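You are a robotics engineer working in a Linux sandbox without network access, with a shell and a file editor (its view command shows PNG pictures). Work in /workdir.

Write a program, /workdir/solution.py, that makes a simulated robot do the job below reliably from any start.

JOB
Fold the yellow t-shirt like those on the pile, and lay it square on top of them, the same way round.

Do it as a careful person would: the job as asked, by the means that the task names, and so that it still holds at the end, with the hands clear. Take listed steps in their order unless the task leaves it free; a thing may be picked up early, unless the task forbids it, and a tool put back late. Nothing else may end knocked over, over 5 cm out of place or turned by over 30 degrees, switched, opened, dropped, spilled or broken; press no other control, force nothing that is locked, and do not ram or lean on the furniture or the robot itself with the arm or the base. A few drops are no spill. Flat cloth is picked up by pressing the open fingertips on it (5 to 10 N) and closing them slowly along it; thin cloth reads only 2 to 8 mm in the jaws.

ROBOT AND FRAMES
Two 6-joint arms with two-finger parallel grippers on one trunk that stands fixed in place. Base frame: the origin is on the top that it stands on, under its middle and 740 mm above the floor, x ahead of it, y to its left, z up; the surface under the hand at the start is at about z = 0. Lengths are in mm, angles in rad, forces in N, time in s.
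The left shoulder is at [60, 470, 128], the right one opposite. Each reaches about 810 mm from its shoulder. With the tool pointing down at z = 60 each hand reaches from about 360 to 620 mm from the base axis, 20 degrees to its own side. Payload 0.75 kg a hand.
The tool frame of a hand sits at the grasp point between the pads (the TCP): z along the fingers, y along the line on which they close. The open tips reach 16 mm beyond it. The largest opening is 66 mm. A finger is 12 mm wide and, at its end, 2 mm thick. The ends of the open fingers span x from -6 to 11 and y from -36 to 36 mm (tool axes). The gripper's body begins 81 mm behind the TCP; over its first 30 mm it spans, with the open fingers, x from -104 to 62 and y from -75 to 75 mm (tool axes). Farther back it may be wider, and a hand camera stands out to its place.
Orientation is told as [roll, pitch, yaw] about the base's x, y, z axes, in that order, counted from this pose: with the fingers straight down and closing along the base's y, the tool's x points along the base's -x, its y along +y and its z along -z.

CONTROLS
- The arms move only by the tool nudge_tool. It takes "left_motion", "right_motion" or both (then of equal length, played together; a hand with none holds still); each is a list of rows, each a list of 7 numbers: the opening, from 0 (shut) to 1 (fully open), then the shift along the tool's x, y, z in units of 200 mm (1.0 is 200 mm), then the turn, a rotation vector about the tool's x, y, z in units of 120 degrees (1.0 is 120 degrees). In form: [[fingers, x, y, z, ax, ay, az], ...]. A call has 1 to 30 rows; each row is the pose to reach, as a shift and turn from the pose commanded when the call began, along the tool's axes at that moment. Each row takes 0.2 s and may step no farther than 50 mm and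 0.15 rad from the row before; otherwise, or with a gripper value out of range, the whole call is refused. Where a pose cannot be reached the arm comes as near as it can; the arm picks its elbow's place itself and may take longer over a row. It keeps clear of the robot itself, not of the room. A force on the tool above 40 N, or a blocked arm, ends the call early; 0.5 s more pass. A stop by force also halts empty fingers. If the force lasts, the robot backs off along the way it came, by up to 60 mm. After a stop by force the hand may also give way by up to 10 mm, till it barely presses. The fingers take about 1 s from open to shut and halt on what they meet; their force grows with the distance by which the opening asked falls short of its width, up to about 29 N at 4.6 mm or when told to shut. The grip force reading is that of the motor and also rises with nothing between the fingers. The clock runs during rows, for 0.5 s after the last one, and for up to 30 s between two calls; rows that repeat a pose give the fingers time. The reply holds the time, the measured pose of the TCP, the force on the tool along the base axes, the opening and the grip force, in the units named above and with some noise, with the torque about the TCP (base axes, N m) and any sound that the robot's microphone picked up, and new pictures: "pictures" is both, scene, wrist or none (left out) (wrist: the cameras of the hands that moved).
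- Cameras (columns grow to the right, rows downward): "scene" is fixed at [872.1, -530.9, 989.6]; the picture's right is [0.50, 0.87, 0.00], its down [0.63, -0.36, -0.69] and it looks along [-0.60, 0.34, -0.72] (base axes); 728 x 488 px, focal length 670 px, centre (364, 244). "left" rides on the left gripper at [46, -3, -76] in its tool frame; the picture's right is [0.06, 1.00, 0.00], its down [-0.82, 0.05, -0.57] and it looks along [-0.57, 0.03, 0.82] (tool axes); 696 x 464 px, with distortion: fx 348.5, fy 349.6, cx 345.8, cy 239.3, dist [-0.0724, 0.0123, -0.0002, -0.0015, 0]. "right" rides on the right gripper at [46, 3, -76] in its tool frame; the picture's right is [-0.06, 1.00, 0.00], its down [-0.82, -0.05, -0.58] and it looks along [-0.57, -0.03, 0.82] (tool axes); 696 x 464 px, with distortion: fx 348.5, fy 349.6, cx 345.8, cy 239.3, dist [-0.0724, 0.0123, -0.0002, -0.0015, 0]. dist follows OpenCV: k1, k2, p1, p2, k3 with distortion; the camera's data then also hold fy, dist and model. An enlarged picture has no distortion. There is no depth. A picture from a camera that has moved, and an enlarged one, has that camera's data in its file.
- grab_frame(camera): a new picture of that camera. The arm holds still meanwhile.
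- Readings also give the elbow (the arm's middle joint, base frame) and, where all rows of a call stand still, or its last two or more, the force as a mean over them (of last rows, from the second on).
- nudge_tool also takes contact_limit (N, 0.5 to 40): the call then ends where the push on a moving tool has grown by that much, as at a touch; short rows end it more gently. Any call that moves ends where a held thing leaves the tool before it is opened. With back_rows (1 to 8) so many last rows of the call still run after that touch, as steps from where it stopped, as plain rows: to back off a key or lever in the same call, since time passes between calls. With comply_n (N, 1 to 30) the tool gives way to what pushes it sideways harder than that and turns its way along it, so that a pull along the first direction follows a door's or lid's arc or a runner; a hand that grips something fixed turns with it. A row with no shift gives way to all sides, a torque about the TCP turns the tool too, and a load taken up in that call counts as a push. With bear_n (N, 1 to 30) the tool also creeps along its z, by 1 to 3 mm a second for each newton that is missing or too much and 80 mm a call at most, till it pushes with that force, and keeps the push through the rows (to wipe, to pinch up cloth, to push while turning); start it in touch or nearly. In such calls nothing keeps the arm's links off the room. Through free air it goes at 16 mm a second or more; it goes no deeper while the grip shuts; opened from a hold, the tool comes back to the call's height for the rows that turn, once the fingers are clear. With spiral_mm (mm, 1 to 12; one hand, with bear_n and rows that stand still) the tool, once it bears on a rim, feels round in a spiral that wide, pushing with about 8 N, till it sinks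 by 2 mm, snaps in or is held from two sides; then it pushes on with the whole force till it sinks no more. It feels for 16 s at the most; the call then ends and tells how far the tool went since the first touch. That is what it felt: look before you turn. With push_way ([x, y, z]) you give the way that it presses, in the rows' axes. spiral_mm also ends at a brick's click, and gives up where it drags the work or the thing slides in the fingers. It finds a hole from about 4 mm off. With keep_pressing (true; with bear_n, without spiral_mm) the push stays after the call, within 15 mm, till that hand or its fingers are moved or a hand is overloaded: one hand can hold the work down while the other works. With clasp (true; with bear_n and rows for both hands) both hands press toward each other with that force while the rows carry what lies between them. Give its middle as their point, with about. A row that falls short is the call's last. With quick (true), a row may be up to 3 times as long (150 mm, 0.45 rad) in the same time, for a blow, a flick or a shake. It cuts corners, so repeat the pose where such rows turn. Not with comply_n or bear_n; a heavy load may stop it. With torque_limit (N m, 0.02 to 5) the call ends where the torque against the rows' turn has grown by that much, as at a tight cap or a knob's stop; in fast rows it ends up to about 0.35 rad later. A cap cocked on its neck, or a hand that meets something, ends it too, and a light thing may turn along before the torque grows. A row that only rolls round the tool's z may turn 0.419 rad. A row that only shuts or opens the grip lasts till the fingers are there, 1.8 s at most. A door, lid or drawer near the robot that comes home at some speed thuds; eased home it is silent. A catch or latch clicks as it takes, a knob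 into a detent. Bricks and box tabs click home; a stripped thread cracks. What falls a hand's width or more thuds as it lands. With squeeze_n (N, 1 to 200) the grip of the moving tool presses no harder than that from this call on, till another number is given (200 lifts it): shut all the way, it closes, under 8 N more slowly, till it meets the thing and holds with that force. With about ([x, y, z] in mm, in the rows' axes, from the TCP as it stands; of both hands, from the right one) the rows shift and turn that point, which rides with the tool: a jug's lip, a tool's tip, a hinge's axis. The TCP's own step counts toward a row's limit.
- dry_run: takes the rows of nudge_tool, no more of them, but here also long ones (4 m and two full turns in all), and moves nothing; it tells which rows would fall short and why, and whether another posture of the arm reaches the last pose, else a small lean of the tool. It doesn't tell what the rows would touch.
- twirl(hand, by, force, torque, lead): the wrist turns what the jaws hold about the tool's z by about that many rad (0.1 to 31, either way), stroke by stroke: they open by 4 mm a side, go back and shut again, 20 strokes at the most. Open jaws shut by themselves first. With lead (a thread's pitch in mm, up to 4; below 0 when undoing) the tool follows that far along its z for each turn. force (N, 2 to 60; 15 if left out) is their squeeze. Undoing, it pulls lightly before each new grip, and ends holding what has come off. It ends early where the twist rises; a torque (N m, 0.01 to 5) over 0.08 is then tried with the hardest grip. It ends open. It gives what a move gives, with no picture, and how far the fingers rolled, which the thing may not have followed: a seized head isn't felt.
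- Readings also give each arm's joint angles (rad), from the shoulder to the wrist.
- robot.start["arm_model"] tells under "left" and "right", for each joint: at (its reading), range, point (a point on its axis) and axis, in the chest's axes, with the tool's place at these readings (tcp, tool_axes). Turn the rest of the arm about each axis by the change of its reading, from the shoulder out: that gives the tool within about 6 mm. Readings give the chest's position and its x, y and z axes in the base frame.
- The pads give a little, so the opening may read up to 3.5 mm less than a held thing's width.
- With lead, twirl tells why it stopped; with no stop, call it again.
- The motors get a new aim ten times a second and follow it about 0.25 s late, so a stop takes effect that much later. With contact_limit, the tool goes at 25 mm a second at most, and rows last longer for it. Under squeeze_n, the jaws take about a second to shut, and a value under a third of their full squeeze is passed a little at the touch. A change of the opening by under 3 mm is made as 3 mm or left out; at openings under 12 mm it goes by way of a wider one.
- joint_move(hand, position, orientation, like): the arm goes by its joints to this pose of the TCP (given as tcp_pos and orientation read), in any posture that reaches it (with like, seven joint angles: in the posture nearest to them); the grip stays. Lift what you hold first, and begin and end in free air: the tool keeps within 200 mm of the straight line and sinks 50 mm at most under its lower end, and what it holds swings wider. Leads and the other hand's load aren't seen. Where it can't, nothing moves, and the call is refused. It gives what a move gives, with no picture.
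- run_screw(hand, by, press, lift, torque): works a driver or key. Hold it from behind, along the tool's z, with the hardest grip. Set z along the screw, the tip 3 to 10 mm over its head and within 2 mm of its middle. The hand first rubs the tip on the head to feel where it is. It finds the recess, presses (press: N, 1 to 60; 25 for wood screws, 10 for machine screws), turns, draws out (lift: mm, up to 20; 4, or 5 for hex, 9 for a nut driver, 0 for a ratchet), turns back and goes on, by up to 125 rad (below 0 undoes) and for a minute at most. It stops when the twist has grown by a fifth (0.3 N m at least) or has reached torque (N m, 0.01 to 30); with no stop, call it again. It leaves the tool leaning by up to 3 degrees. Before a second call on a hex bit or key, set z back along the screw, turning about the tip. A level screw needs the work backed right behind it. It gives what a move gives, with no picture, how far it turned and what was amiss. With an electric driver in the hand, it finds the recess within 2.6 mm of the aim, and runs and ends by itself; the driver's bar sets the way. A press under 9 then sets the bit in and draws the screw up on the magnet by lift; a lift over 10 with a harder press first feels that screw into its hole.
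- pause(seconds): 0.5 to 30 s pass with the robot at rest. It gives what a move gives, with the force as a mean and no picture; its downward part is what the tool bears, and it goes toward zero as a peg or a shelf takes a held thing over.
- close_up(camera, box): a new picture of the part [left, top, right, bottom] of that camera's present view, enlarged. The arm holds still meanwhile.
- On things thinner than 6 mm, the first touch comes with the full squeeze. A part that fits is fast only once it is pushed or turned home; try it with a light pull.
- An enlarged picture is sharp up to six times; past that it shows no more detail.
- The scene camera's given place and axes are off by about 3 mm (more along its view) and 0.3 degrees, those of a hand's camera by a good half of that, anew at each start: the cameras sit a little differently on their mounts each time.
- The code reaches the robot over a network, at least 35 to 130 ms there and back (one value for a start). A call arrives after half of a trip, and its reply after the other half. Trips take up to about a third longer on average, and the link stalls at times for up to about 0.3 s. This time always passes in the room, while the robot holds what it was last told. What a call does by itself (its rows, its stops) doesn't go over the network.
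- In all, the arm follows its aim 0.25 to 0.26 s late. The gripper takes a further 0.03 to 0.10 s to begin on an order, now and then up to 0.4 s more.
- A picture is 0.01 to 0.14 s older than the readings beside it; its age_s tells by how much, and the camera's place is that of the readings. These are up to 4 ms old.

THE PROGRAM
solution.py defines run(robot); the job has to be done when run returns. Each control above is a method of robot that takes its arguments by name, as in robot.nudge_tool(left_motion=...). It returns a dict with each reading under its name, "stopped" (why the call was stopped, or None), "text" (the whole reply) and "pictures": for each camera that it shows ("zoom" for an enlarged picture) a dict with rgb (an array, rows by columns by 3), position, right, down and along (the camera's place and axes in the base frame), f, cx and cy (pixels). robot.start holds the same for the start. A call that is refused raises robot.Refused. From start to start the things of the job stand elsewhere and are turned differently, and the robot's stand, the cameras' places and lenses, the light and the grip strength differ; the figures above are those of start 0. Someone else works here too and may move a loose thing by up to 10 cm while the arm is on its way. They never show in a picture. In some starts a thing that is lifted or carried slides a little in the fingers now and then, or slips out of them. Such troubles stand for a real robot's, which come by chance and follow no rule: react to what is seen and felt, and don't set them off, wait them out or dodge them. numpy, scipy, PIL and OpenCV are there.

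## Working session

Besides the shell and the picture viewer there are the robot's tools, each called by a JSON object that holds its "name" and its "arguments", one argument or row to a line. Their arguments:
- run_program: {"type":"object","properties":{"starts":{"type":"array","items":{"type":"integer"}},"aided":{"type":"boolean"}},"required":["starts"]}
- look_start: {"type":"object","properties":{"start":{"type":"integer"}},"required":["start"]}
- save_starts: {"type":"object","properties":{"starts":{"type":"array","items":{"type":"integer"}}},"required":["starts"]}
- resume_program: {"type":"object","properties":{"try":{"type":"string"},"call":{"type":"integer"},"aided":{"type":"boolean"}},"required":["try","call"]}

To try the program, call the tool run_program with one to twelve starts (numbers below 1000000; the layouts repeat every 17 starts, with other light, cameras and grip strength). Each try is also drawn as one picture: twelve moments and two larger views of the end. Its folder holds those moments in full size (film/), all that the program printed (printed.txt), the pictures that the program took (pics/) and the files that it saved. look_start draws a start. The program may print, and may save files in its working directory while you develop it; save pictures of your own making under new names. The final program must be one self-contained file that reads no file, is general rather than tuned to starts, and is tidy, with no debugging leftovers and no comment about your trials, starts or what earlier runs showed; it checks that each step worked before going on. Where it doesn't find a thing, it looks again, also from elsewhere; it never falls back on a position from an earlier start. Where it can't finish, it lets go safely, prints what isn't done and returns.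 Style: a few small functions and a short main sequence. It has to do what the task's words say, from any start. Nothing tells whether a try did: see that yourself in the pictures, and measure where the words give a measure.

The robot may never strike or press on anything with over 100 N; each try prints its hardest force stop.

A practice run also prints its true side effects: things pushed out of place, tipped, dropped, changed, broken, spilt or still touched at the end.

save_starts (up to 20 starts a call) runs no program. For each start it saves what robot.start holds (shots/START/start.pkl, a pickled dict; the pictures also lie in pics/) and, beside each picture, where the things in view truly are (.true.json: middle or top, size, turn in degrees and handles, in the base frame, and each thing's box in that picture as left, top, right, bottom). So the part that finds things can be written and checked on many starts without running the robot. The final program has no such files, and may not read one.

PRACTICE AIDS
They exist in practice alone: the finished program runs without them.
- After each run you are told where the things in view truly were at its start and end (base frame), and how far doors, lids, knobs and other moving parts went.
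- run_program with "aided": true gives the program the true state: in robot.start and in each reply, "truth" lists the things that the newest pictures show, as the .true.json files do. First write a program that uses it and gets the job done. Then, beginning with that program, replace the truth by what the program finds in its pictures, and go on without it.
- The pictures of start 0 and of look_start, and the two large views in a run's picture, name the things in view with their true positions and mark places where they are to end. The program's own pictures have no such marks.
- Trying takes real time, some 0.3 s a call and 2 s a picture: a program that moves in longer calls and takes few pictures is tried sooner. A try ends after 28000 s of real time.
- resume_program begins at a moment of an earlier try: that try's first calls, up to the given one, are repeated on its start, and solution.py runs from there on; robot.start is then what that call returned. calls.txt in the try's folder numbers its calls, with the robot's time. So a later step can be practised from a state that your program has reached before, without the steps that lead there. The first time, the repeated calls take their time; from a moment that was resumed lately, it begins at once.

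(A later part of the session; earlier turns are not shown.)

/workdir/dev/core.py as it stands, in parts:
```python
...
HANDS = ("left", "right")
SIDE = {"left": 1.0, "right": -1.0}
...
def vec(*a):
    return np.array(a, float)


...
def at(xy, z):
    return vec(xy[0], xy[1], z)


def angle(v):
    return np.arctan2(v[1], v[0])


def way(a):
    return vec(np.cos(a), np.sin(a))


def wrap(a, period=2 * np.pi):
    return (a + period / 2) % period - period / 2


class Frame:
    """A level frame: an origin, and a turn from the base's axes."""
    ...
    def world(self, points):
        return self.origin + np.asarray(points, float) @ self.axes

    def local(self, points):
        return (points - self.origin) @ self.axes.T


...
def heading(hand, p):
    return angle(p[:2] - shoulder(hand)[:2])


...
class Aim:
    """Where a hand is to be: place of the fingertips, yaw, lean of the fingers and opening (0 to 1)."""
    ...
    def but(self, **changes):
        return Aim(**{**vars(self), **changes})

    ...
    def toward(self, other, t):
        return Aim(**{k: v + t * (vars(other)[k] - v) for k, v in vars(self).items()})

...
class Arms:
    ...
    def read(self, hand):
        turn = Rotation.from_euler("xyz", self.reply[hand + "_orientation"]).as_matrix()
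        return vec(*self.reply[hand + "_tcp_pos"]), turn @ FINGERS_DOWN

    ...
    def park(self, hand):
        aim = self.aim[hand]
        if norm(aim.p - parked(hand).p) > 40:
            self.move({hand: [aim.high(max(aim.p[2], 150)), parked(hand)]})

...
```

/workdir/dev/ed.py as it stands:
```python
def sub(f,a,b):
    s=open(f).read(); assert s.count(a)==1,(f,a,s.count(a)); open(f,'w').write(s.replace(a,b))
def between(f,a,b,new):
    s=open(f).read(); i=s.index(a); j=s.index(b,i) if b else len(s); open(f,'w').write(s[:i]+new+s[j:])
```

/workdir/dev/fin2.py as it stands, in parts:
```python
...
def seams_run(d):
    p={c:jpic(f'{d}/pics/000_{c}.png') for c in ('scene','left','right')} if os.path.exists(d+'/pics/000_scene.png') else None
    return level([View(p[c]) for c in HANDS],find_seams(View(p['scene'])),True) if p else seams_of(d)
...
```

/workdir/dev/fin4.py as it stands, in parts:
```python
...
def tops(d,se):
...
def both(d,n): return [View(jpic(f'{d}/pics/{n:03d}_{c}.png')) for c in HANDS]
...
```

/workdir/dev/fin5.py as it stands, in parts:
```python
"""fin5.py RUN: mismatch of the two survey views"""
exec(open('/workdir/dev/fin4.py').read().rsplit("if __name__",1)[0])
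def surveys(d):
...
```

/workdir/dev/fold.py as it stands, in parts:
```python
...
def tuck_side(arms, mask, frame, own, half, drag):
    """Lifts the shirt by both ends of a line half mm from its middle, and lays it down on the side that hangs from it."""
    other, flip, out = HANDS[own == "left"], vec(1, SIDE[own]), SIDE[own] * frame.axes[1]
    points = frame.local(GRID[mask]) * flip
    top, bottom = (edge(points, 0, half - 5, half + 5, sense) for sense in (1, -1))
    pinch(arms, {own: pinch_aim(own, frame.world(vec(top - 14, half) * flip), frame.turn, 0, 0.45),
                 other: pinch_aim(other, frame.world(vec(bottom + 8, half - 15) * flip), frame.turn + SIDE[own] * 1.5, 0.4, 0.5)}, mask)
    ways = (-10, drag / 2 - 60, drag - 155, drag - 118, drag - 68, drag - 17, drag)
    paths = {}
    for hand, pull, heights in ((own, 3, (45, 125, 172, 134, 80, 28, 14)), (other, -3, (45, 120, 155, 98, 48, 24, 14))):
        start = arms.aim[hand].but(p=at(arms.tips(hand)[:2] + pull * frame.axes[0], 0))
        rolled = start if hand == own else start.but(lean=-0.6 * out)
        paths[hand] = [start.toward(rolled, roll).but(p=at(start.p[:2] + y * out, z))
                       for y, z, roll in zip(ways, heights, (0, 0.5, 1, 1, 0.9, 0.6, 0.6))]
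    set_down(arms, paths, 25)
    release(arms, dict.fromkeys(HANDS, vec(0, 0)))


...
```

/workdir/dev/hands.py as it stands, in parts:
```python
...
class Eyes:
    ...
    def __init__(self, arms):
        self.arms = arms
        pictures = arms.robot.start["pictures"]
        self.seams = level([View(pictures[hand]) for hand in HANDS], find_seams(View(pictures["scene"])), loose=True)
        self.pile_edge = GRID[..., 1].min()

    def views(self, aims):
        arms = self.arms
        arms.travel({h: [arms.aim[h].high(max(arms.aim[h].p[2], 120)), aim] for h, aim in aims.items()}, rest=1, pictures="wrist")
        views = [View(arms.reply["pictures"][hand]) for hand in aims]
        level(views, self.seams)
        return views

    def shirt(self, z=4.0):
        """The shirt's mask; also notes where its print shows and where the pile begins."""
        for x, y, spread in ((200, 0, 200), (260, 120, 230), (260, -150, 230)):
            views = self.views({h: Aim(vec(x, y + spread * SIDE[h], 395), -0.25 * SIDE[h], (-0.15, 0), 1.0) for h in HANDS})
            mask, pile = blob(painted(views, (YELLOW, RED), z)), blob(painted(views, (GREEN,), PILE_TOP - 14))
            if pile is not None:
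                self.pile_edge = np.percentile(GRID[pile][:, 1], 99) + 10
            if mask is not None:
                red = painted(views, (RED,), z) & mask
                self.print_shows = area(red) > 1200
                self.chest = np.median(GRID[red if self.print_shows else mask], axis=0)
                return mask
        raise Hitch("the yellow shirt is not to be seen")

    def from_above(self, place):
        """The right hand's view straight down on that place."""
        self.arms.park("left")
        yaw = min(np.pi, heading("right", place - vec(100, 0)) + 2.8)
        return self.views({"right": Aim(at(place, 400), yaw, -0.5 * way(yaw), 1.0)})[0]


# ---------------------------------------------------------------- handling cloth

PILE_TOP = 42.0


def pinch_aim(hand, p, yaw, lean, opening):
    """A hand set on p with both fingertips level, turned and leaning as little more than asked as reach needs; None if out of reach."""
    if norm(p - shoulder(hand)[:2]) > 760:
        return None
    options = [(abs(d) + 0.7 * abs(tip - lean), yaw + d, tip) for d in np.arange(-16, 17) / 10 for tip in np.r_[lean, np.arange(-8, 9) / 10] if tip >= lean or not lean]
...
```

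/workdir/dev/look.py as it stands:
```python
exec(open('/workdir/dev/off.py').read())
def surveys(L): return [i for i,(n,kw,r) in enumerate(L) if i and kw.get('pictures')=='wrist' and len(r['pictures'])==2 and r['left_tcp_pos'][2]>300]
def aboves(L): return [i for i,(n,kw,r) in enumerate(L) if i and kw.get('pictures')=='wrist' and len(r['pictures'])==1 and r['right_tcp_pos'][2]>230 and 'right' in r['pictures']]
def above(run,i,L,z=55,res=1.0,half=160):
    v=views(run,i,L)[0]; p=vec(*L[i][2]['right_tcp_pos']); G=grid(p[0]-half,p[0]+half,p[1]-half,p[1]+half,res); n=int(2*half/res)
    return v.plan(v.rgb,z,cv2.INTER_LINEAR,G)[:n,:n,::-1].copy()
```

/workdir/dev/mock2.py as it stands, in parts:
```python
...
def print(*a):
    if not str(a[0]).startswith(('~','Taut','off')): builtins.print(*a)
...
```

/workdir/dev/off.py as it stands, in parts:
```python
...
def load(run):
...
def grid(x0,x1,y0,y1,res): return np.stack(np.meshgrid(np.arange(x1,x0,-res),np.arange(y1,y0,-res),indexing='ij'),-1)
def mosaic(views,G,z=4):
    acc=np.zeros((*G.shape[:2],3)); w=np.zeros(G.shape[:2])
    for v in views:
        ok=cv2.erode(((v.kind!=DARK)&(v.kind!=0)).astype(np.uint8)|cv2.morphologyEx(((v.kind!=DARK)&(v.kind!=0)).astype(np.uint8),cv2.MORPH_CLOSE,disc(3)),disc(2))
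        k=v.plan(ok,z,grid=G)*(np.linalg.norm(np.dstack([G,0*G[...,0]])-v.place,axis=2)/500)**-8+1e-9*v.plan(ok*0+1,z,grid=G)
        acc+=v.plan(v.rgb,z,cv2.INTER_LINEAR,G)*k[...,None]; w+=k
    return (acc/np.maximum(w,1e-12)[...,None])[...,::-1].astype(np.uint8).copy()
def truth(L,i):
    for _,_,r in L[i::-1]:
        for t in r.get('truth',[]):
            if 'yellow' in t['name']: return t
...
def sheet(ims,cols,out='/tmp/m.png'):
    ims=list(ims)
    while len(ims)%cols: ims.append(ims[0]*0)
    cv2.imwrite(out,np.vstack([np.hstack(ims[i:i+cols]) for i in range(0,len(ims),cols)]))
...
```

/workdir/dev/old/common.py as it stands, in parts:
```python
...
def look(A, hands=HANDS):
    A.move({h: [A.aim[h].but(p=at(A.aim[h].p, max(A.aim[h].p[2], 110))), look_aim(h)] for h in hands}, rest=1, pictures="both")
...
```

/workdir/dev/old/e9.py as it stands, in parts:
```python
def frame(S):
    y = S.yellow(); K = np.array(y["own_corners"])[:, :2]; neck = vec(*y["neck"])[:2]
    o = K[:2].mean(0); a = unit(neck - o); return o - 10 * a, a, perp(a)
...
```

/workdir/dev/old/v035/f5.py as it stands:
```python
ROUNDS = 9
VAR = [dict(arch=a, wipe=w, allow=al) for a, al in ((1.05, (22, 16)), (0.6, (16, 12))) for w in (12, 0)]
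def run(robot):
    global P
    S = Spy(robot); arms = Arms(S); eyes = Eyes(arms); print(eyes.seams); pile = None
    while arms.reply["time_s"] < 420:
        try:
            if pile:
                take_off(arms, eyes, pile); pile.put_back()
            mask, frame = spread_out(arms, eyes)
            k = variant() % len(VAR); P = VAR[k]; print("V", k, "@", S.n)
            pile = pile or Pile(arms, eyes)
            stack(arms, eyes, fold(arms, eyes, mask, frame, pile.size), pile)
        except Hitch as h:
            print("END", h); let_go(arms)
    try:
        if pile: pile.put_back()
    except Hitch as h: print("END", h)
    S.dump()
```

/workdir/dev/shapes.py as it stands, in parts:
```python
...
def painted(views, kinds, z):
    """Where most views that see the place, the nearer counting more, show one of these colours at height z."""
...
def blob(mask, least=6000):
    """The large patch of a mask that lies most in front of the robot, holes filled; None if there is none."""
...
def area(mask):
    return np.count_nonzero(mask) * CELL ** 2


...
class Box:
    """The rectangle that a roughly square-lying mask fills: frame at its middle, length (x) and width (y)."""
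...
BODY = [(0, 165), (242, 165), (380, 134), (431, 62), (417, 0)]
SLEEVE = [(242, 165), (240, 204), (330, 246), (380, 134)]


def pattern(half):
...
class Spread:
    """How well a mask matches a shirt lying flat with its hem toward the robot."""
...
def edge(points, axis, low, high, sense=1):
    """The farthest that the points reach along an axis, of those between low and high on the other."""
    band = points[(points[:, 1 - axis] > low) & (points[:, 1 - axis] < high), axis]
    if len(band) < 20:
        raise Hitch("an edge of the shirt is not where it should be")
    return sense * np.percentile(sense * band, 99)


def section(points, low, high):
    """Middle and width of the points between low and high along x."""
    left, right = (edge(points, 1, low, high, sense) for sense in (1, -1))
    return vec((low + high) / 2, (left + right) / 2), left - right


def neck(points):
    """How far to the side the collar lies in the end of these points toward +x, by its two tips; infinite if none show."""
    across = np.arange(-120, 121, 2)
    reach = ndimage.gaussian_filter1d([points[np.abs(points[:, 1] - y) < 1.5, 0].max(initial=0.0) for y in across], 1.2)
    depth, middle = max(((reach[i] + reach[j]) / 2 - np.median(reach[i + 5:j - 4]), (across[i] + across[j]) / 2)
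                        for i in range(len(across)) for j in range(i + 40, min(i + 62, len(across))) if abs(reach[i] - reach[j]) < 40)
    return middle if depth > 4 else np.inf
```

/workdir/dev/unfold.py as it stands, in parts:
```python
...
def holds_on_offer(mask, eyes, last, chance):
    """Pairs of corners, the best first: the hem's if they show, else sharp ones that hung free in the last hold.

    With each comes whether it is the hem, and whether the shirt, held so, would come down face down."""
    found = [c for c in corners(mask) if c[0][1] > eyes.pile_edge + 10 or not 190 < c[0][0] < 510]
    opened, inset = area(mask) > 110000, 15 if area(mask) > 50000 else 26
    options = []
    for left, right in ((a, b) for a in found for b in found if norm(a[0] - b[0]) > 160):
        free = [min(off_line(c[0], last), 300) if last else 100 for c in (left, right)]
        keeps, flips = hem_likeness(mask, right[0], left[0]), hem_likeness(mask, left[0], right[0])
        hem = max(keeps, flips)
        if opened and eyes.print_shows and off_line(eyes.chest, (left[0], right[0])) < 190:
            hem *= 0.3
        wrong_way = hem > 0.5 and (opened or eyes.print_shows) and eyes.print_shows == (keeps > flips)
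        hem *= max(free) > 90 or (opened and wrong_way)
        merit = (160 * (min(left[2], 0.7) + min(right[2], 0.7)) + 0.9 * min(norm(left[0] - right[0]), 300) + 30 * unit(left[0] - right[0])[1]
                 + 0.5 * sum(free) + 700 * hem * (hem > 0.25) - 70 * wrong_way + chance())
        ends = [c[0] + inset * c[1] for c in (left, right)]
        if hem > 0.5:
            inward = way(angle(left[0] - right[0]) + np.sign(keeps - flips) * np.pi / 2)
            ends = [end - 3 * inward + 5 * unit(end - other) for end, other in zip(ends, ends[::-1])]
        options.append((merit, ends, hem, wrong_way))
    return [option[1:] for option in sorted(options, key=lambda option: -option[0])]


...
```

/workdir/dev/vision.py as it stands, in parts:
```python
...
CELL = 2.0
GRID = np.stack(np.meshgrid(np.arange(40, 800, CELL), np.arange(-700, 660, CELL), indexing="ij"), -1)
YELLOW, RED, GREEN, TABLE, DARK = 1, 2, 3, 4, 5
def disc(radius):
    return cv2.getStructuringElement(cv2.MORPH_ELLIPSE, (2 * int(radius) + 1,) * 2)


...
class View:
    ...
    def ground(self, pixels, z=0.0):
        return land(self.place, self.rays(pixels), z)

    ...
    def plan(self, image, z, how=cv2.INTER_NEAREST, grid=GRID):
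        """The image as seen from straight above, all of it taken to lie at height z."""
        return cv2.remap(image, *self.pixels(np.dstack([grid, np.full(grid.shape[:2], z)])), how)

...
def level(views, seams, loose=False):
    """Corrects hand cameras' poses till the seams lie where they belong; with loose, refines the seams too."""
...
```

```bash
cd /workdir; cat > dev/hc.py <<'EOF'
"""hc.py RUN..: true hem corners at flat / one side / strip / top, relative to the neck->centre line"""
exec(open('/workdir/dev/look.py').read())
for d in sorted(sum([glob.glob(f'/workdir/runs/{r}_start*') for r in sys.argv[1:]],[])):
    L=load(d); lines=open(d+'/log.txt').read().splitlines(); n=0; V=[]; tops=[]
    for l in lines:
        if l[:1].isdigit(): n=int(l.split()[0])
        if l.startswith('## V'): V.append(int(l.split()[-1]))
        if l.startswith('## top') and len(tops)<len(V): tops+= [None]*(len(V)-1-len(tops))+[n]
    for k,n in enumerate(V):
        S=[i for i in surveys(L) if n<=i][:3]
        if len(S)<3: continue
        out=[]
        for i in S+([tops[k]] if k<len(tops) and tops[k] else []):
            t=truth(L,i); c=np.array(t['own_corners']); nk=vec(*t['neck']); q=np.array(t['corners'])[:,:2]
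            e=[q[(j+1)%4]-q[j] for j in range(4)]; a=np.mean([wrap(angle(x),np.pi/2) for x in e]); F=Frame(nk[:2],a); h=F.local(c[:,:2])
            out.append('L%4d R%4d x%4d,%4d z%2d,%2d'%(h[0,1],h[1,1],h[0,0],h[1,0],c[0,2],c[1,2]))
        print(d[-3:],' | '.join(out[1:]))
EOF
python3 dev/hc.py 050 051
```

```text
800 L 194 R  23 x-368,-399 z26, 2 | L  -7 R -22 x-394,-395 z 2, 2 | L  20 R   1 x -76, -48 z57,48
801 L 172 R  22 x-389,-383 z 6,11 | L  26 R -11 x-389,-377 z 2, 7 | L  60 R -57 x -34, -49 z54,45
801 L 172 R -11 x-407,-367 z 5, 6 | L  -7 R -71 x-397,-384 z10,16 | L -12 R -77 x -88, -90 z51,50
802 L 199 R  69 x-385,-385 z13, 5 | L   2 R -32 x-407,-399 z 2, 7 | L  25 R -19 x -54, -63 z47,43
803 L 110 R -51 x-411,-390 z 5, 4 | L  39 R-117 x-399,-350 z 6, 4 | L  24 R-135 x -79,-102 z50,44
804 L 202 R  40 x-389,-407 z15, 2 | L   1 R -48 x-404,-411 z 2, 2 | L  65 R  -1 x -61, -59 z45,47
804 L 182 R  20 x-408,-407 z 9, 7 | L   4 R -48 x-411,-423 z 2, 7 | L  54 R -31 x -70, -49 z44,43
805 L 146 R -28 x-363,-381 z 6, 7 | L  72 R -12 x-352,-387 z12, 2 | L  62 R -42 x -69, -30 z54,49
805 L 156 R -42 x-391,-371 z 6, 2 | L  43 R -89 x-396,-364 z 2, 2 | L  64 R -97 x -38,-102 z46,44
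806 L 168 R-122 x-388,-397 z17,18 | L 164 R-146 x-409,-405 z16,10
806 L 203 R   3 x-394,-400 z10, 6 | L   0 R -52 x-410,-408 z 2, 6 | L  36 R -33 x -78, -75 z53,48
807 L 184 R   7 x-367,-401 z22, 4 | L  36 R -29 x-409,-401 z 2, 3 | L  27 R -51 x -60, -44 z50,50
808 L 230 R  55 x-377,-408 z 3, 2 | L -20 R -42 x-412,-413 z 4, 2 | L  34 R -50 x -60, -58 z53,47
808 L 162 R  -6 x-389,-402 z12,10 | L  24 R -24 x-402,-414 z 2,11
809 L 173 R  27 x-395,-411 z14, 2 | L  22 R -28 x-406,-409 z 2, 1
810 L 203 R  44 x-386,-396 z12, 2 | L   3 R -26 x-397,-406 z 2, 2 | L  11 R -76 x -49, -50 z50,52
810 L 153 R  39 x-402,-393 z11,11 | L  43 R -33 x-401,-408 z 2,10 | L  43 R -59 x -69, -63 z51,50
811 L 160 R   7 x-390,-384 z10, 4 | L  14 R -76 x-393,-393 z 2, 4
900 L 170 R -12 x-399,-403 z17, 2 | L  40 R -64 x-407,-401 z 2, 2 | L  48 R -33 x -65, -64 z58,48
901 L 180 R -50 x-397,-362 z17, 2 | L  30 R -95 x-388,-358 z 2, 2 | L  45 R -78 x -60, -63 z51,54
902 L 190 R -35 x-408,-421 z 9, 2 | L  18 R -91 x-425,-415 z 2, 2
902 L 149 R -51 x-395,-412 z 5, 4 | L   3 R -93 x-407,-403 z 2, 6
903 L 188 R -29 x-400,-413 z13, 6 | L  22 R -66 x-413,-414 z 2, 5 | L  51 R -82 x -55, -66 z47,44
903 L 193 R  -7 x-384,-401 z 4,12 | L  24 R -69 x-397,-400 z 2, 6 | L  11 R-101 x -94, -97 z51,60
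904 L 148 R -16 x-371,-373 z 4, 2 | L  98 R -53 x-391,-371 z 2, 2 | L 147 R -18 x -89, -60 z37,54
904 L 184 R -24 x-405,-411 z 9, 2 | L  37 R -41 x-423,-417 z10, 2 | L  43 R -71 x -44, -62 z48,46
905 L 174 R -30 x-384,-388 z13, 4 | L  79 R -55 x-396,-379 z 2, 4 | L  77 R  -7 x -47, -58 z55,45
906 L 199 R -26 x-381,-417 z20, 2 | L   2 R -94 x-412,-409 z 2, 2 | L  41 R -82 x -61, -68 z59,43
907 L 195 R  -7 x-400,-414 z 6, 5 | L  39 R -41 x-399,-406 z 2, 6 | L  44 R -67 x -62, -85 z45,44
908 L 194 R  10 x-404,-402 z10, 2 | L  43 R -50 x-411,-403 z 2, 2 | L  50 R -68 x -89, -84 z56,48
909 L 190 R   0 x-377,-408 z13, 2 | L  41 R -61 x-399,-401 z 2, 2 | L  49 R -85 x -34, -43 z48,48
910 L 175 R -16 x-327,-353 z13, 1 | L  30 R -61 x-321,-356 z 2, 2 | L  81 R -30 x-153, -79 z67,58
910 L 189 R   7 x-399,-379 z 6, 2 | L  36 R -26 x-404,-379 z 2, 2 | L  60 R -38 x -60, -54 z46,58
911 L 198 R   6 x-390,-406 z16, 3 | L  65 R -27 x-413,-401 z 1, 3 | L  33 R -66 x -62, -48 z52,58
911 L 199 R -58 x-392,-409 z 6, 2 | L  30 R -85 x-407,-403 z 2, 2 | L  84 R-100 x -54, -47 z43,36
```

```bash
cd /workdir; for r in 049_start700 050_start800 051_start900; do echo "=== $r"; sed -n '/^def tuck_side/,/^def middle_line/p' runs/$r/solution.py | head -24; sed -n '/^def fold_sides/,/return strip/p' runs/$r/solution.py | head -9;  grep -n 'P\[\|P =\|P\.update\|VARIANTS\|dict(' runs/$r/solution.py | tail -8; done; for d in runs/050_start* runs/051_start*; do echo -n "${d: -3}: "; grep '^## V' $d/log.txt | awk '{printf "%s ", $3}'; echo -n " | "; done; cat dev/wp.py
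```

```text
=== 049_start700
def tuck_side(arms, mask, frame, own, half, drag):
    """Lifts the shirt by both ends of a line half mm from its middle, and lays it down on the side that hangs from it."""
    other, flip, out = HANDS[own == "left"], vec(1, SIDE[own]), SIDE[own] * frame.axes[1]
    points = frame.local(GRID[mask]) * flip
    top, bottom = (edge(points, 0, half - 5, half + 5, sense) for sense in (1, -1))
    pinch(arms, {own: pinch_aim(own, frame.world(vec(top - 14, half) * flip), frame.turn, 0, 0.45),
                 other: pinch_aim(other, frame.world(vec(bottom + 8, half - 4) * flip), frame.turn + SIDE[own] * 1.5, 0.4, 0.5)}, mask)
    ways = (-10, drag / 2 - 60, drag - 150, drag - 115, drag - 65, drag - 15, drag)
    paths = {}
    for hand, pull, heights in ((own, 3, (45, 130, 185, 155, 95, 35, 14)), (other, -3, (45, 120, 155, 98, 48, 24, 14))):
        start = arms.aim[hand].but(p=at(arms.tips(hand)[:2] + pull * frame.axes[0], 0))
        rolled = start if hand == own else start.but(lean=-0.6 * out)
        paths[hand] = [start.toward(rolled, roll).but(p=at(start.p[:2] + y * out, z))
                       for y, z, roll in zip(ways, heights, (0, 0.5, 1, 1, 0.9, 0.6, 0.6))]
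    set_down(arms, paths, 25)
    release(arms, dict.fromkeys(HANDS, vec(0, 0)))


def show(name, box):  # dev
    print(name, box.frame.origin.round(), box.size.round(), round(box.frame.turn, 2), round(box.fill, 2), [round(box.jut(a, s)) for a, s in ((1, 1), (1, -1), (0, -1), (0, 1))], f"n{neck(box.points):.0f}")  # dev
  # dev
  # dev
def middle_line(mask, frame, half_hem, chest):
def fold_sides(arms, eyes, mask, frame, width):
    """Tucks both sides under, leaving that width; gives the box round the strip. The folds bulge, so they are set further in."""
    half_hem = section(frame.local(GRID[mask]), 40, 100)[1] / 2
    for hand, drag in (("right", np.clip(frame.origin[1] + 5, 5, 70)), ("left", 6)):
        frame = middle_line(mask, frame, half_hem, eyes.chest)
        tuck_side(arms, mask, frame, hand, width / 2 - 13, drag)
        mask = eyes.shirt(8)
    strip = Box(mask)
    show("strip", strip)  # dev
536:                                 options=dict(initial_simplex=start + np.r_[np.zeros((1, 3)), 20 * np.eye(3)], xatol=0.5)).x
650:PILE_TOP = 42.0
1048:            for h, lean in zip(HANDS, leans or P["leans"])}
1056:    half = width / 2 - P["inset"]
1063:        return {h: aim.but(p=aim.p + found[h]) for h, aim in at_corners(pile.frame, x, half - hung * P["slack"], PILE_TOP + z, leans=P["hung"] if hung else None).items()}
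1068:    carry(arms, [at_corners(frame, 0, half, 110), at_corners(frame, 0, half - P["slack"], 280, leans=P["hung"]), over(end - 4, 2 * end + 20, 1)], step=30, rest=3, pictures=P.get("pic", "none"))
1120:B = dict(inset=46, leans=(.8, .65), hung=(.8, .65), slack=0)
1130:                k = variant() % len(VAR); P = VAR[k]; print("V", k, "@", S.n)
=== 050_start800
def tuck_side(arms, mask, frame, own, half, drag):
    """Lifts the shirt by both ends of a line half mm from its middle, and lays it down on the side that hangs from it."""
    other, flip, out = HANDS[own == "left"], vec(1, SIDE[own]), SIDE[own] * frame.axes[1]
    points = frame.local(GRID[mask]) * flip
    top, bottom = (edge(points, 0, half - 5, half + 5, sense) for sense in (1, -1))
    pinch(arms, {own: pinch_aim(own, frame.world(vec(top - 14, half) * flip), frame.turn, 0, 0.45),
                 other: pinch_aim(other, frame.world(vec(bottom + 8, half - P["hem"]) * flip), frame.turn + SIDE[own] * 1.5, 0.4, 0.5)}, mask)
    ways = (-10, drag / 2 - 60, drag - 155, drag - 118, drag - 68, drag - 17, drag)
    paths = {}
    for hand, pull, heights in ((own, 3, (45, 125, 172, 134, 80, 28, 14)), (other, -3, (45, 120, 155, 98, 48, 24, 14))):
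        start = arms.aim[hand].but(p=at(arms.tips(hand)[:2] + pull * frame.axes[0], 0))
        rolled = start if hand == own else start.but(lean=-0.6 * out)
        paths[hand] = [start.toward(rolled, roll).but(p=at(start.p[:2] + y * out, z))
                       for y, z, roll in zip(ways, heights, (0, 0.5, 1, 1, 0.9, 0.6, 0.6))]
    set_down(arms, paths, 25)
    release(arms, dict.fromkeys(HANDS, vec(0, 0)))


def show(name, box):  # dev
    print(name, box.frame.origin.round(), box.size.round(), round(box.frame.turn, 2), round(box.fill, 2), [round(box.jut(a, s)) for a, s in ((1, 1), (1, -1), (0, -1), (0, 1))], f"n{neck(box.points):.0f}")  # dev
  # dev
  # dev
def middle_line(mask, frame, half_hem, chest):
def fold_sides(arms, eyes, mask, frame, width):
    """Tucks both sides under, leaving that width; gives the box round the strip. The folds bulge, so they are set further in."""
    half_hem = section(frame.local(GRID[mask]), 40, 100)[1] / 2
    for hand, drag in (("right", np.clip(frame.origin[1] + 5, 5, 70)), ("left", 6)):
        frame = middle_line(mask, frame, half_hem, eyes.chest)
        tuck_side(arms, mask, frame, hand, width / 2 - 13, drag)
        mask = eyes.shirt(8)
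    strip = Box(mask)
    show("strip", strip)  # dev
536:                                 options=dict(initial_simplex=start + np.r_[np.zeros((1, 3)), 20 * np.eye(3)], xatol=0.5)).x
650:PILE_TOP = 42.0
894:                 other: pinch_aim(other, frame.world(vec(bottom + 8, half - P["hem"]) * flip), frame.turn + SIDE[own] * 1.5, 0.4, 0.5)}, mask)
1127:VAR = [dict(hem=13), dict(hem=21)]
1136:                k = variant() % len(VAR); P = VAR[k]; print("V", k, "@", S.n)
=== 051_start900
def tuck_side(arms, mask, frame, own, half, drag):
    """Lifts the shirt by both ends of a line half mm from its middle, and lays it down on the side that hangs from it."""
    other, flip, out = HANDS[own == "left"], vec(1, SIDE[own]), SIDE[own] * frame.axes[1]
    points = frame.local(GRID[mask]) * flip
    top, bottom = (edge(points, 0, half - 5, half + 5, sense) for sense in (1, -1))
    pinch(arms, {own: pinch_aim(own, frame.world(vec(top - 14, half) * flip), frame.turn, 0, 0.45),
                 other: pinch_aim(other, frame.world(vec(bottom + 8, half - P["hem"]) * flip), frame.turn + SIDE[own] * 1.5, 0.4, 0.5)}, mask)
    ways = (-10, drag / 2 - 60, drag - 155, drag - 118, drag - 68, drag - 17, drag)
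    paths = {}
    for hand, pull, heights in ((own, 3, (45, 125, 172, 134, 80, 28, 14)), (other, -3, (45, 120, 155, 98, 48, 24, 14))):
        start = arms.aim[hand].but(p=at(arms.tips(hand)[:2] + pull * frame.axes[0], 0))
        rolled = start if hand == own else start.but(lean=-0.6 * out)
        paths[hand] = [start.toward(rolled, roll).but(p=at(start.p[:2] + y * out, z))
                       for y, z, roll in zip(ways, heights, (0, 0.5, 1, 1, 0.9, 0.6, 0.6))]
    set_down(arms, paths, 25)
    release(arms, dict.fromkeys(HANDS, vec(0, 0)))


def show(name, box):  # dev
    print(name, box.frame.origin.round(), box.size.round(), round(box.frame.turn, 2), round(box.fill, 2), [round(box.jut(a, s)) for a, s in ((1, 1), (1, -1), (0, -1), (0, 1))], f"n{neck(box.points):.0f}")  # dev
  # dev
  # dev
def middle_line(mask, frame, half_hem, chest):
def fold_sides(arms, eyes, mask, frame, width):
    """Tucks both sides under, leaving that width; gives the box round the strip. The folds bulge, so they are set further in."""
    half_hem = section(frame.local(GRID[mask]), 40, 100)[1] / 2
    for hand, drag in (("right", np.clip(frame.origin[1] + 5, 5, 70)), ("left", 6)):
        frame = middle_line(mask, frame, half_hem, eyes.chest)
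        tuck_side(arms, mask, frame, hand, width / 2 - P["in"], drag)
        mask = eyes.shirt(8)
    strip = Box(mask)
    show("strip", strip)  # dev
538:                                 options=dict(initial_simplex=start + np.r_[np.zeros((1, 3)), 20 * np.eye(3)], xatol=0.5)).x
652:PILE_TOP = 42.0
894:                 other: pinch_aim(other, frame.world(vec(bottom + 8, half - P["hem"]) * flip), frame.turn + SIDE[own] * 1.5, 0.4, 0.5)}, mask)
925:        tuck_side(arms, mask, frame, hand, width / 2 - P["in"], drag)
1136:                k = variant() % len(VAR); P = VAR[k]; print("V", k, "@", S.n)
800: 1  | 801: 0 1  | 802: 1  | 803: 0 1  | 804: 0 1  | 805: 0 0  | 806: 0 0  | 807: 0  | 808: 1 0  | 809: 0  | 810: 1 1  | 811: 1  | 900: 0 0  | 901: 1  | 902: 1 0  | 903: 0 1  | 904: 1 1  | 905: 0  | 906: 1  | 907: 0 1  | 908: 1  | 909: 0  | 910: 0 0  | 911: 0 1  | """wp.py RUN...: width profiles of strips (hem..collar) and tops (near..far)"""
exec(open('/workdir/dev/look.py').read())
import re
for r in sys.argv[1:]:
  S={};T={}
  for d in sorted(glob.glob(f'/workdir/runs/{r}_start*')):
    L=load(d); n=0; se=seams_of(d)
    for l in open(d+'/log.txt'):
        if re.match(r'\d+ ',l): n=int(l.split()[0])
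        if l.startswith('## V'): var=l.split()[2]; seen=False
        if l.startswith('## strip'):
            vs=[View(pic(L,n,c)) for c in HANDS]; level(vs,se); b=Box(blob(painted(vs,(YELLOW,RED),8))); e=b.size[0]/2
            S.setdefault(var,[]).append([section(b.points,x-15,x+15)[1] for x in (25-e,-100,-20,80,e-55)])
        if l.startswith('## top') and not seen:
            seen=True; v=View(pic(L,n,'right')); level([v],se); b=Box(blob(painted([v],(YELLOW,RED),53))); e=b.size[0]/2
            T.setdefault(var,[]).append([section(b.points,x-12,x+12)[1] for x in (25-e,-30,30,e-50)]+[b.size[0],neck(b.points) if np.isfinite(neck(b.points)) else 0])
  for k in sorted(S): print(r,k,len(S[k]),'strip',np.median(S[k],0).round(),np.std(S[k],0).round(),'top',np.median(T[k],0).round(),np.std(T[k],0).round())
```

```bash
cd /workdir/dev; cat f5.py dbg.py b.sh main.py; grep -n '# dev' *.py | grep -v '^old' | cut -c1-190 | head -40; grep -n 'class Eyes' *.py; grep -n 'def drift' *.py; sed -n '/^def fold_sides/,/return strip/p' fold.py
```

```text
VAR = [{"in": 5, "hem": 15}, {"in": 7, "hem": 9}]
def run(robot):
    global P
    S = Spy(robot); S.cap = 640; arms = Arms(S); eyes = Eyes(arms); print(eyes.seams); pile = Pile(arms, eyes); n = 0
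    try:
        while arms.reply["time_s"] < 400:
            try:
                pile.take_off(); pile.put_back()
                mask, frame = spread_out(arms, eyes, n > 0); n += 1
                k = variant() % len(VAR); P = VAR[k]; print("V", k, "@", S.n)
                pile.find()
                stack(arms, fold_sides(arms, eyes, mask, frame, pile.size[1]), pile, 5); print("GOOD")
            except Hitch as h:
                print("END", h); let_go(arms)
        pile.put_back()
    except (Hitch, SystemExit) as h: print("END", h)
    finally: S.dump()


import pickle, time, builtins
class Spy:
    """development only: logs every call"""
    def __init__(s, robot):
        s._r = robot; s.start = robot.start; s.Refused = robot.Refused; s.n = 0; s.log = []; s.f = open("log.txt", "w"); s.t0 = time.time(); s.cap = 1e9
        s.rec("start", {}, robot.start); globals()["print"] = s.say
    def say(s, *a):
        s.f.write("## " + " ".join(str(x) for x in a) + "\n"); s.f.flush()
    def rec(s, name, kw, r):
        s.log.append((name, kw, {k: ({c: {a: b for a, b in p.items() if a != "rgb"} for c, p in v.items()} if k == "pictures" else v) for k, v in r.items()}))
        t = f"{s.n} {name[:5]} t={r.get('time_s', 0):.1f} w={time.time() - s.t0:.0f}"
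        for h in HANDS:
            if h + "_motion" in kw: t += f" | {h[0]}{len(kw[h + '_motion'])} {np.round(r[h + '_tcp_pos']).astype(int).tolist()} F{np.round(r[h + '_wrist_force']).astype(int).tolist()} g{r[h + '_finger_gap']}/{r[h + '_grasp_force']:.0f}"
        t += "".join(f" {k}={v}" for k, v in kw.items() if not k.endswith("motion") and v != "none" and k != "push_way")
        ex = [l for l in r["text"].split("\n") if not l.startswith(("time_s", "left_", "right_", "chest", "left joints", "right joints"))]
        if ex and name != "close_up": t += " !! " + " / ".join(ex)[:260]
        for y in r.get("truth", []):
            if "yellow" in y["name"] and "own_corners" in y: t += f"\n      Y {np.array(y['own_corners'] + [y['neck']], int).tolist()} open {y['lies_open']} top {y['top_z']:.0f}"
        s.f.write(t + "\n"); s.f.flush()
    def __getattr__(s, name):
        fn = getattr(s._r, name)
        def call(**kw):
            if s.log[-1][2].get('time_s', 0) > s.cap: s.dump(); raise SystemExit
            r = fn(**kw); s.n += 1; s.rec(name, kw, r)
            if s.n % 10 == 0: s.dump()
            return r
        return call
    def dump(s): pickle.dump(s.log, open("log.pkl", "wb"))
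#!/bin/bash
cd /workdir/dev; cat "$@" > ../solution.py; python3 -m py_compile ../solution.py && echo built


# ---------------------------------------------------------------- the job

def run(robot):
    arms = Arms(robot)
    eyes = Eyes(arms)
    pile = Pile(arms, eyes)
    excess = dict.fromkeys(HANDS, 0.0)
    for attempt in range(ATTEMPTS):
        try:
            pile.take_off()
            pile.put_back()
            mask, frame = spread_out(arms, eyes, afresh=attempt > 0)
            pile.find()
            strip = fold_sides(arms, eyes, mask, frame, pile.size[1], excess)
            stack(arms, strip, pile, slack=max(5 - attempt, 2))
            print("The yellow shirt lies folded on the pile." if pile.collar_far else
                  "Not done: the yellow shirt lies on the pile, but may not lie the same way round.")
            return
        except Exception as trouble:
            print("That attempt failed:", trouble)
            let_go(arms)
        if arms.reply["time_s"] > PATIENCE:
            break
    print("Not done: the yellow shirt does not lie neatly folded on the pile.")
    try:
        pile.put_back()
    except Hitch as hitch:
        print("Not done: the pile is not back in its place, as", hitch)
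fold.py:23:def show(name, box):  # dev
fold.py:24:    print(name, box.frame.origin.round(), box.size.round(), round(box.frame.turn, 2), round(box.fill, 2), [round(box.jut(a, s)) for a, s in ((1, 1), (1, -1), (0, -1), (0, 1))], f"
fold.py:25:  # dev
fold.py:26:  # dev
fold.py:32:    print("~line", round(half_hem), round(aside, 1))  # dev
fold.py:47:    show("strip", strip)  # dev
fold.py:54:    print("~excess", excess)  # dev
fold.py:95:                    show("~pile", box)  # dev
fold.py:155:        show("top", top)  # dev
fold.py:156:        print("off", (sides - np.outer((-0.5, 0.5), self.size)).T.round().ravel(), (outer - sides).T.round().ravel(), f"c{creases(view, top, PILE_TOP + 18):.2f}")  # dev
hands.py:84:        print("miss", *aims)  # dev
hands.py:100:    print("~down", {h: (arms.tips(h) - paths[h][-1].p).round().tolist() for h in paths})  # dev
shapes.py:137:    print(f"~drift {shifts[best]} {fits[best]:.2f}")  # dev
unfold.py:52:            print(f"Taking {ends[0].round()} and {ends[1].round()}, hem likeness {hem:.2f}{'U' * int(wrong_way)}")  # dev
unfold.py:74:    print(f"Taut at {width:.0f} mm")  # dev
unfold.py:113:            print(f"bare {spread.bare:.3f} collar {spread.bare_collar:.0f} stray {spread.stray:.2f} short {spread.short:.0f} print {eyes.print_shows} neck {spread.neck:.0f} fla
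final_053.py:618:class Eyes:
hands.py:5:class Eyes:
final_053.py:568:def drift(view, mask, p, z, kinds=(YELLOW, RED)):
shapes.py:129:def drift(view, mask, p, z, kinds=(YELLOW, RED)):
def fold_sides(arms, eyes, mask, frame, width, excess):
    """Tucks both sides under, leaving that width; gives the box round the strip.

    excess holds, for each side, how much too wide it has come out so far; the fold is set that much further in."""
    half, half_hem = width / 2 - 5, section(frame.local(GRID[mask]), 40, 100)[1] / 2
    for hand, drag in (("right", np.clip(frame.origin[1] + 5, 5, 70)), ("left", 6)):
        frame = middle_line(mask, frame, half_hem, eyes.chest)
        tuck_side(arms, mask, frame, hand, half - excess[hand], drag)
        mask = eyes.shirt(8)
    strip = Box(mask)
    show("strip", strip)  # dev
    collar = neck(strip.points)
    if strip.size[0] < 350 or strip.fill < 0.85 or abs(collar) > 40:
        raise Hitch("the sides did not fold under")
    for hand in HANDS:
        error = SIDE[hand] * (edge(strip.points, 1, 110, 170, SIDE[hand]) - collar) - half
        excess[hand] = np.clip(excess[hand] + 0.8 * (error - np.clip(error, -9, 11)), -8, 14)
    print("~excess", excess)  # dev
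    if not -35 < strip.size[1] - width < 20 or abs(collar) > 19:
        raise Hitch("the sides did not fold under evenly")
    return strip
```

```bash
cd /workdir/dev; mkdir -p old/v053; cp core.py vision.py shapes.py hands.py unfold.py fold.py main.py old/v053/; mv final_053.py old/v053/solution.py
cat > /tmp/e.py <<'EOF'
from ed import *
sub('shapes.py','''def drift(view, mask, p, z, kinds=(YELLOW, RED)):''','''def disagreement(views, mask, z):
    """How far to the right of where the first view has the flat shirt the second has it. The seams can't tell that."""
    near = cv2.dilate(mask.astype(np.uint8), disc(15))
    first, second = ((np.isin(kind, (YELLOW, RED)) * 1.0 - (kind == TABLE)) * near for kind in (v.plan(v.kind, z) for v in views))
    return CELL * min(range(-12, 13), key=lambda cells: np.sum(first * np.roll(second, cells, 1) < 0) + abs(cells))


def drift(view, mask, p, z, kinds=(YELLOW, RED)):''')
between('hands.py','        self.pile_edge = GRID[..., 1].min()','    def views(self','''        self.pile_edge = GRID[..., 1].min()
        self.apart = self.squint = 0.0

''')
between('hands.py','    def shirt(self, z=4.0):','            if pile is not None:','''    def shirt(self, folded=False):
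        """The shirt's mask; also notes where its print shows and where the pile begins."""
        z = 8.0 if folded else 4.0
        for x, y, spread in ((200, 0, 200), (260, 120, 230), (260, -150, 230)):
            views = self.views({h: Aim(vec(x, y + spread * SIDE[h], 395), -0.25 * SIDE[h], (-0.15, 0), 1.0) for h in HANDS})
            mask = blob(painted(views, (YELLOW, RED), z), OPENED)
            if mask is not None and not folded:
                self.apart = disagreement(views, mask, z)
                print("~apart", self.apart)  # dev
            for hand, view in zip(HANDS, views):
                view.place[1] -= SIDE[hand] * self.apart / 2
            mask, pile = blob(painted(views, (YELLOW, RED), z)), blob(painted(views, (GREEN,), PILE_TOP - 14))
''')
between('hands.py','    def from_above(self, place):','# ---------------------------------------------------------------- handling cloth','''    def from_above(self, place):
        """The right hand's view down on that place, with the place in the middle between the fingers."""
        self.arms.park("left")
        yaw = min(np.pi, heading("right", place - vec(100, 0)) + 2.8)
        across = way(yaw + np.pi / 2)
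        for _ in range(2):
            view = self.views({"right": Aim(at(place + self.squint * across, 400), yaw, -0.5 * way(yaw), 1.0)})[0]
            aside = (place - view.ground(view.lens[:2, 2], PILE_TOP)[0]) @ across
            print("~aside", round(aside), round(self.squint))  # dev
            if abs(aside) < 20:
                break
            self.squint = np.clip(self.squint + aside, -60, 60)
        return view


''')
sub('shapes.py','SLEEVE = [(242, 165), (240, 204), (330, 246), (380, 134)]\n','SLEEVE = [(242, 165), (240, 204), (330, 246), (380, 134)]\nOPENED = 110000  # mm2 that it covers when it lies about flat\n')
sub('unfold.py','area(mask) > 110000','area(mask) > OPENED')
sub('fold.py','mask = eyes.shirt(8)','mask = eyes.shirt(folded=True)')
sub('fold.py','half - 15) * flip','half - P["hem"][own]) * flip')
sub('fold.py','''        paths[hand] = [start.toward(rolled, roll).but(p=at(start.p[:2] + y * out, z))
''','''        if P["slack"] and own == "left" and hand == other: ways, heights = (-10, -57, -132, -108, -66, -22, -7), (40, 102, 130, 90, 46, 24, 14)  # dev
        paths[hand] = [start.toward(rolled, roll).but(p=at(start.p[:2] + y * out, z))
''')
between('fold.py','    excess holds, for each side','    for hand, drag in','''    excess lists, for each side, how much too wide it has come out so far; the fold is set further in for that."""
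    half, half_hem = width / 2 - 5, section(frame.local(GRID[mask]), 40, 100)[1] / 2
    allowance = {hand: sum(seen) / (len(seen) + 1.5) for hand, seen in excess.items()}
''')
sub('fold.py','half - excess[hand], drag','half - allowance[hand], drag')
sub('fold.py','''        excess[hand] = np.clip(excess[hand] + 0.8 * (error - np.clip(error, -9, 11)), -8, 14)
''','''        excess[hand].append(np.clip(error + allowance[hand], -12, 14))
''')
sub('main.py','excess = dict.fromkeys(HANDS, 0.0)','excess = {hand: [] for hand in HANDS}')
EOF
PYTHONPATH=. python3 /tmp/e.py; grep -n 'def variant' -A8 *.py | head -14; ls lock* ; cat > /tmp/t.py <<'EOF'
import sys; sys.argv=['x']
exec(open('/workdir/dev/fin5.py').read().rsplit("if __name__",1)[0])
for d in sorted(glob.glob('/workdir/runs/053_start*')):
    se=seams_run(d); S=surveys(d); T=[n for n,_,_ in tops(d,se)]; out=[]
    for t in T:
        f,o,s=[n for n in S if n<t][-3:]
        V=both(d,f); level(V,se); m=blob(painted(V,(YELLOW,RED),4),OPENED); ap=disagreement(V,m,4) if m is not None else 0
        for h,v in zip(HANDS,V): v.place[1]-=SIDE[h]*ap/2
        m=blob(painted(V,(YELLOW,RED),4)); sp=Spread(m); hw=section(sp.frame.local(GRID[m]),40,100)[1]
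        V=both(d,s); level(V,se)
        for h,v in zip(HANDS,V): v.place[1]-=SIDE[h]*ap/2
        b=Box(blob(painted(V,(YELLOW,RED),8))); c=neck(b.points)
        out.append('ap%d a%d hem%d fl%.1f [%s] w%d'%(ap,area(m)/1000,hw,sp.flaw,' '.join('%.0f'%(SIDE[h]*(edge(b.points,1,110,170,SIDE[h])-c)-89.5) for h in HANDS),b.size[1]))
    print(d[-4:],' | '.join(out))
EOF
time python3 /tmp/t.py
```

```text
variant.py:2:def variant():
variant.py-3-    try:
variant.py-4-        for k in range(99):
variant.py-5-            try: os.mkdir(f"/workdir/dev/lock/{k}"); return k
variant.py-6-            except FileExistsError: pass
variant.py-7-    except Exception as e:
variant.py-8-        print("no lock", e); return int(time.time() * 1000) % 3
0
1
10
11
12
13
14
15
16
17
18
2
3
4
5
6
7
8
9
1000 ap12 a141 hem318 fl0.5 [-5 -0] w169 | ap12 a124 hem304 fl1.0 [4 19] w193
1001 ap-2 a138 hem305 fl0.4 [9 11] w191 | ap0 a129 hem320 fl0.9 [-3 -1] w174
1002 ap0 a137 hem309 fl0.6 [-4 11] w177 | ap0 a143 hem308 fl0.6 [-0 6] w183 | ap-4 a137 hem311 fl0.6 [-5 16] w183
1003 ap-2 a125 hem288 fl0.9 [7 5] w199
1004 ap-6 a133 hem304 fl0.5 [-13 16] w183
1005 ap-6 a130 hem301 fl0.5 [-1 -0] w177
1006 ap8 a135 hem306 fl0.6 [-8 30] w190 | ap2 a126 hem303 fl0.6 [0 13] w191 | ap8 a138 hem314 fl0.7 [4 -23] w160 | ap4 a137 hem310 fl0.5 [-12 -13] w161 | ap4 a135 hem313 fl0.8 [1 -29] w152 | ap6 a135 hem318 fl0.4 [-1 -14] w166
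1007 ap8 a141 hem304 fl0.4 [-15 1] w163
1008 ap-4 a138 hem311 fl0.5 [-5 1] w174
1009 ap-16 a138 hem312 fl0.6 [2 -9] w167 | ap-12 a145 hem311 fl0.8 [5 -8] w172 | ap-14 a141 hem315 fl0.6 [-2 -17] w166 | ap-14 a142 hem307 fl0.6 [-1 34] w205 | ap-12 a129 hem313 fl1.0 [0 34] w214
1010 ap6 a135 hem316 fl0.5 [-3 -8] w171 | ap4 a143 hem305 fl0.7 [-4 3] w177
1011 ap8 a142 hem312 fl0.4 [1 -22] w155 | ap4 a130 hem309 fl0.6 [-10 -12] w170 | ap6 a142 hem302 fl0.3 [-10 -4] w176
real	0m48.619s
user	1m6.328s
sys	0m4.785s
```

```bash
cd /workdir/dev; cat > /tmp/t.py <<'EOF'
import sys; sys.argv=['x']
exec(open('/workdir/dev/fin5.py').read().rsplit("if __name__",1)[0])
ims=[]
for d in sorted(glob.glob('/workdir/runs/053_start*')):
    se=seams_run(d); S=surveys(d); T=[n for n,_,_ in tops(d,se)]
    for t in T:
        f,o,s=[n for n in S if n<t][-3:]
        V=both(d,f); level(V,se); m=blob(painted(V,(YELLOW,RED),4),OPENED); ap=disagreement(V,m,4) if m is not None else 0
        out=[]; row=[]
        for n,z in ((f,4),(o,8),(s,8)):
            V=both(d,n); level(V,se)
            for h,v in zip(HANDS,V): v.place[1]-=SIDE[h]*ap/2
            m=blob(painted(V,(YELLOW,RED),z)); red=painted(V,(RED,),z+4)&m; c=np.median(GRID[red],0)
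            pts=GRID[m]; hem=np.percentile(pts[:,0],1)
            if n==f: F=Spread(m).frame; turn=F.turn
            elif n==o:
                q=[edge(pts,1,hem+a-20,hem+a+20) for a in (60,200)]; turn=np.arctan2(q[1]-q[0],140)
            else: turn=Box(m).frame.turn
            F=Frame(c,turn); q=F.local(pts)
            out.append('%4.0f %4.0f t%3.0f '%(*c,np.degrees(turn))+' '.join('%4.0f'%-edge(q,1,x-20,x+20,-1) for x in (-220,-110,0,70)))
            if n!=f: row.append(mosaic(V,F.world(grid(-310,170,-140,(190 if n==o else 110),2.0)),8))
            else: row.append(mosaic(V,F.world(grid(-310,170,-270,0,2.0)),4))
        print(d[-4:],'%3d'%t,' | '.join(out))
        im=np.hstack(row); cv2.putText(im,f'{d[-4:]} {t}',(3,11),0,.42,(0,0,0),1,cv2.LINE_AA); ims.append(im)
sheet(ims,4)
EOF
rm -f /tmp/m.png; time python3 /tmp/t.py
```

```text
1000 116  448   22 t -3  160  166  176  204 |  448  -12 t -2   98   88   88   92 |  448   10 t  0   98  100  102  106
1000 597  432   32 t -3  164  167  164  183 |  430    2 t -3  131  109  102  105 |  436   17 t  0  117  113  115  127
1001 289  448   10 t  0  151  151  190  186 |  456    4 t  2   84   85   86   92 |  456   14 t  1   84   90   94   98
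1001 585  410   22 t  1  153  154  176  189 |  410  -10 t  4   70   68   79   80 |  414    6 t  6   85   82   82   83
1002 137  432    0 t -3  147  150  184  179 |  436  -30 t -1   79   78   76   77 |  446  -10 t  0   86   88   86   92
1002 350  442   12 t  2  155  150  190  220 |  446   -2 t  4   81   90   91   90 |  448   20 t  3   96   98   99  101
1002 483  436   26 t  4  158  163  193  196 |  428   10 t  4   90   95   97   99 |  430   32 t  4  100  104  107  111
1003 133  418    4 t -0  142  152  190  184 |  416  -12 t  1   99   89   88   89 |  422  -10 t -1  104  100   93   92
1004 119  438   50 t -2  148  147  172  173 |  444  -24 t  4   72   68   81   94 |  450   -8 t -1  100   98   98   97
1005 114  398  -28 t -6  117  148  159  157 |  404  -42 t -6   76   76   83   88 |  406  -24 t -8   88   91   89   89
1006 194  442    4 t -1  148  144  174  181 |  440  -16 t  2   78   75   74   94 |  450   -2 t -1   98   94   90  109
1006 360  394  -16 t -4  111  136  163  158 |  400  -40 t -1   59   55   64   74 |  404  -30 t -4   74   82   88   84
1006 517  430   18 t -2  158  161  172  198 |  432  -18 t  2   60   64   70   74 |  440   -2 t  0   84   74   74   78
1006 672  423   20 t -1  153  162  188  203 |  430  -20 t  2   66   59   68   72 |  434  -10 t -5   88   79   74   75
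1006 802  416   26 t  1  154  158  170  188 |  420  -12 t  4   65   50   61   66 |  422    4 t  4   67   63   60   64
1006 947  418   16 t -2  156  161  168  183 |  424  -26 t -1   87   73   78   81 |  426  -16 t -4   91   71   69   70
1007 309  444   40 t  1  162  164  218  243 |  444    4 t  7   73   79   88   95 |  453    6 t  2   80   78   78   78
1008 142  436   10 t -0  156  152  180  192 |  440   -4 t  3   91   93   89   89 |  448    8 t  3   87   90   89   90
1009 123  446    6 t -3  163  158  170  169 |  444  -32 t -1   70   78   80   83 |  440    6 t  0   98   94   98  103
1009 327  462    8 t -1  165  162  208  235 |  456  -10 t  0  100  100  102  100 |  456   20 t  3  104  107  105  107
1009 576  438   -2 t -4  163  161  182  189 |  442  -26 t -3   90   89   88   90 |  456    0 t -1   96   94   90   93
1009 792  444    8 t -2  152  155  184  194 |  440  -16 t -2  110  111  104  116 |  442    2 t -2  122  126  114  135
1009 962  410  -18 t -6  147  158  176  190 |  406  -34 t -2   93   90   99  113 |  406  -10 t -5  127  119  116  133
1010 190  440    0 t -0  148  143  152  159 |  442  -14 t  2   81   66   73   79 |  448  -10 t  1   84   66   70   77
1010 387  454   12 t  2  155  154  197  224 |  464   -4 t  5   66   74   81   87 |  470    8 t  1   88   90   88   89
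1011 265  440    8 t  0  148  150  196  226 |  438  -22 t  2   56   61   66   69 |  448    4 t  3   72   71   76   78
1011 482  416  -22 t -8  135  149  155  158 |  410  -56 t -5   66   60   70   76 |  422  -40 t -9   85   73   68   68
1011 692  442    6 t -3  152  149  188  209 |  446  -20 t  0   76   76   78   78 |  450   -6 t -1   84   86   82   80
real	1m7.979s
user	1m30.967s
sys	0m7.541s
```

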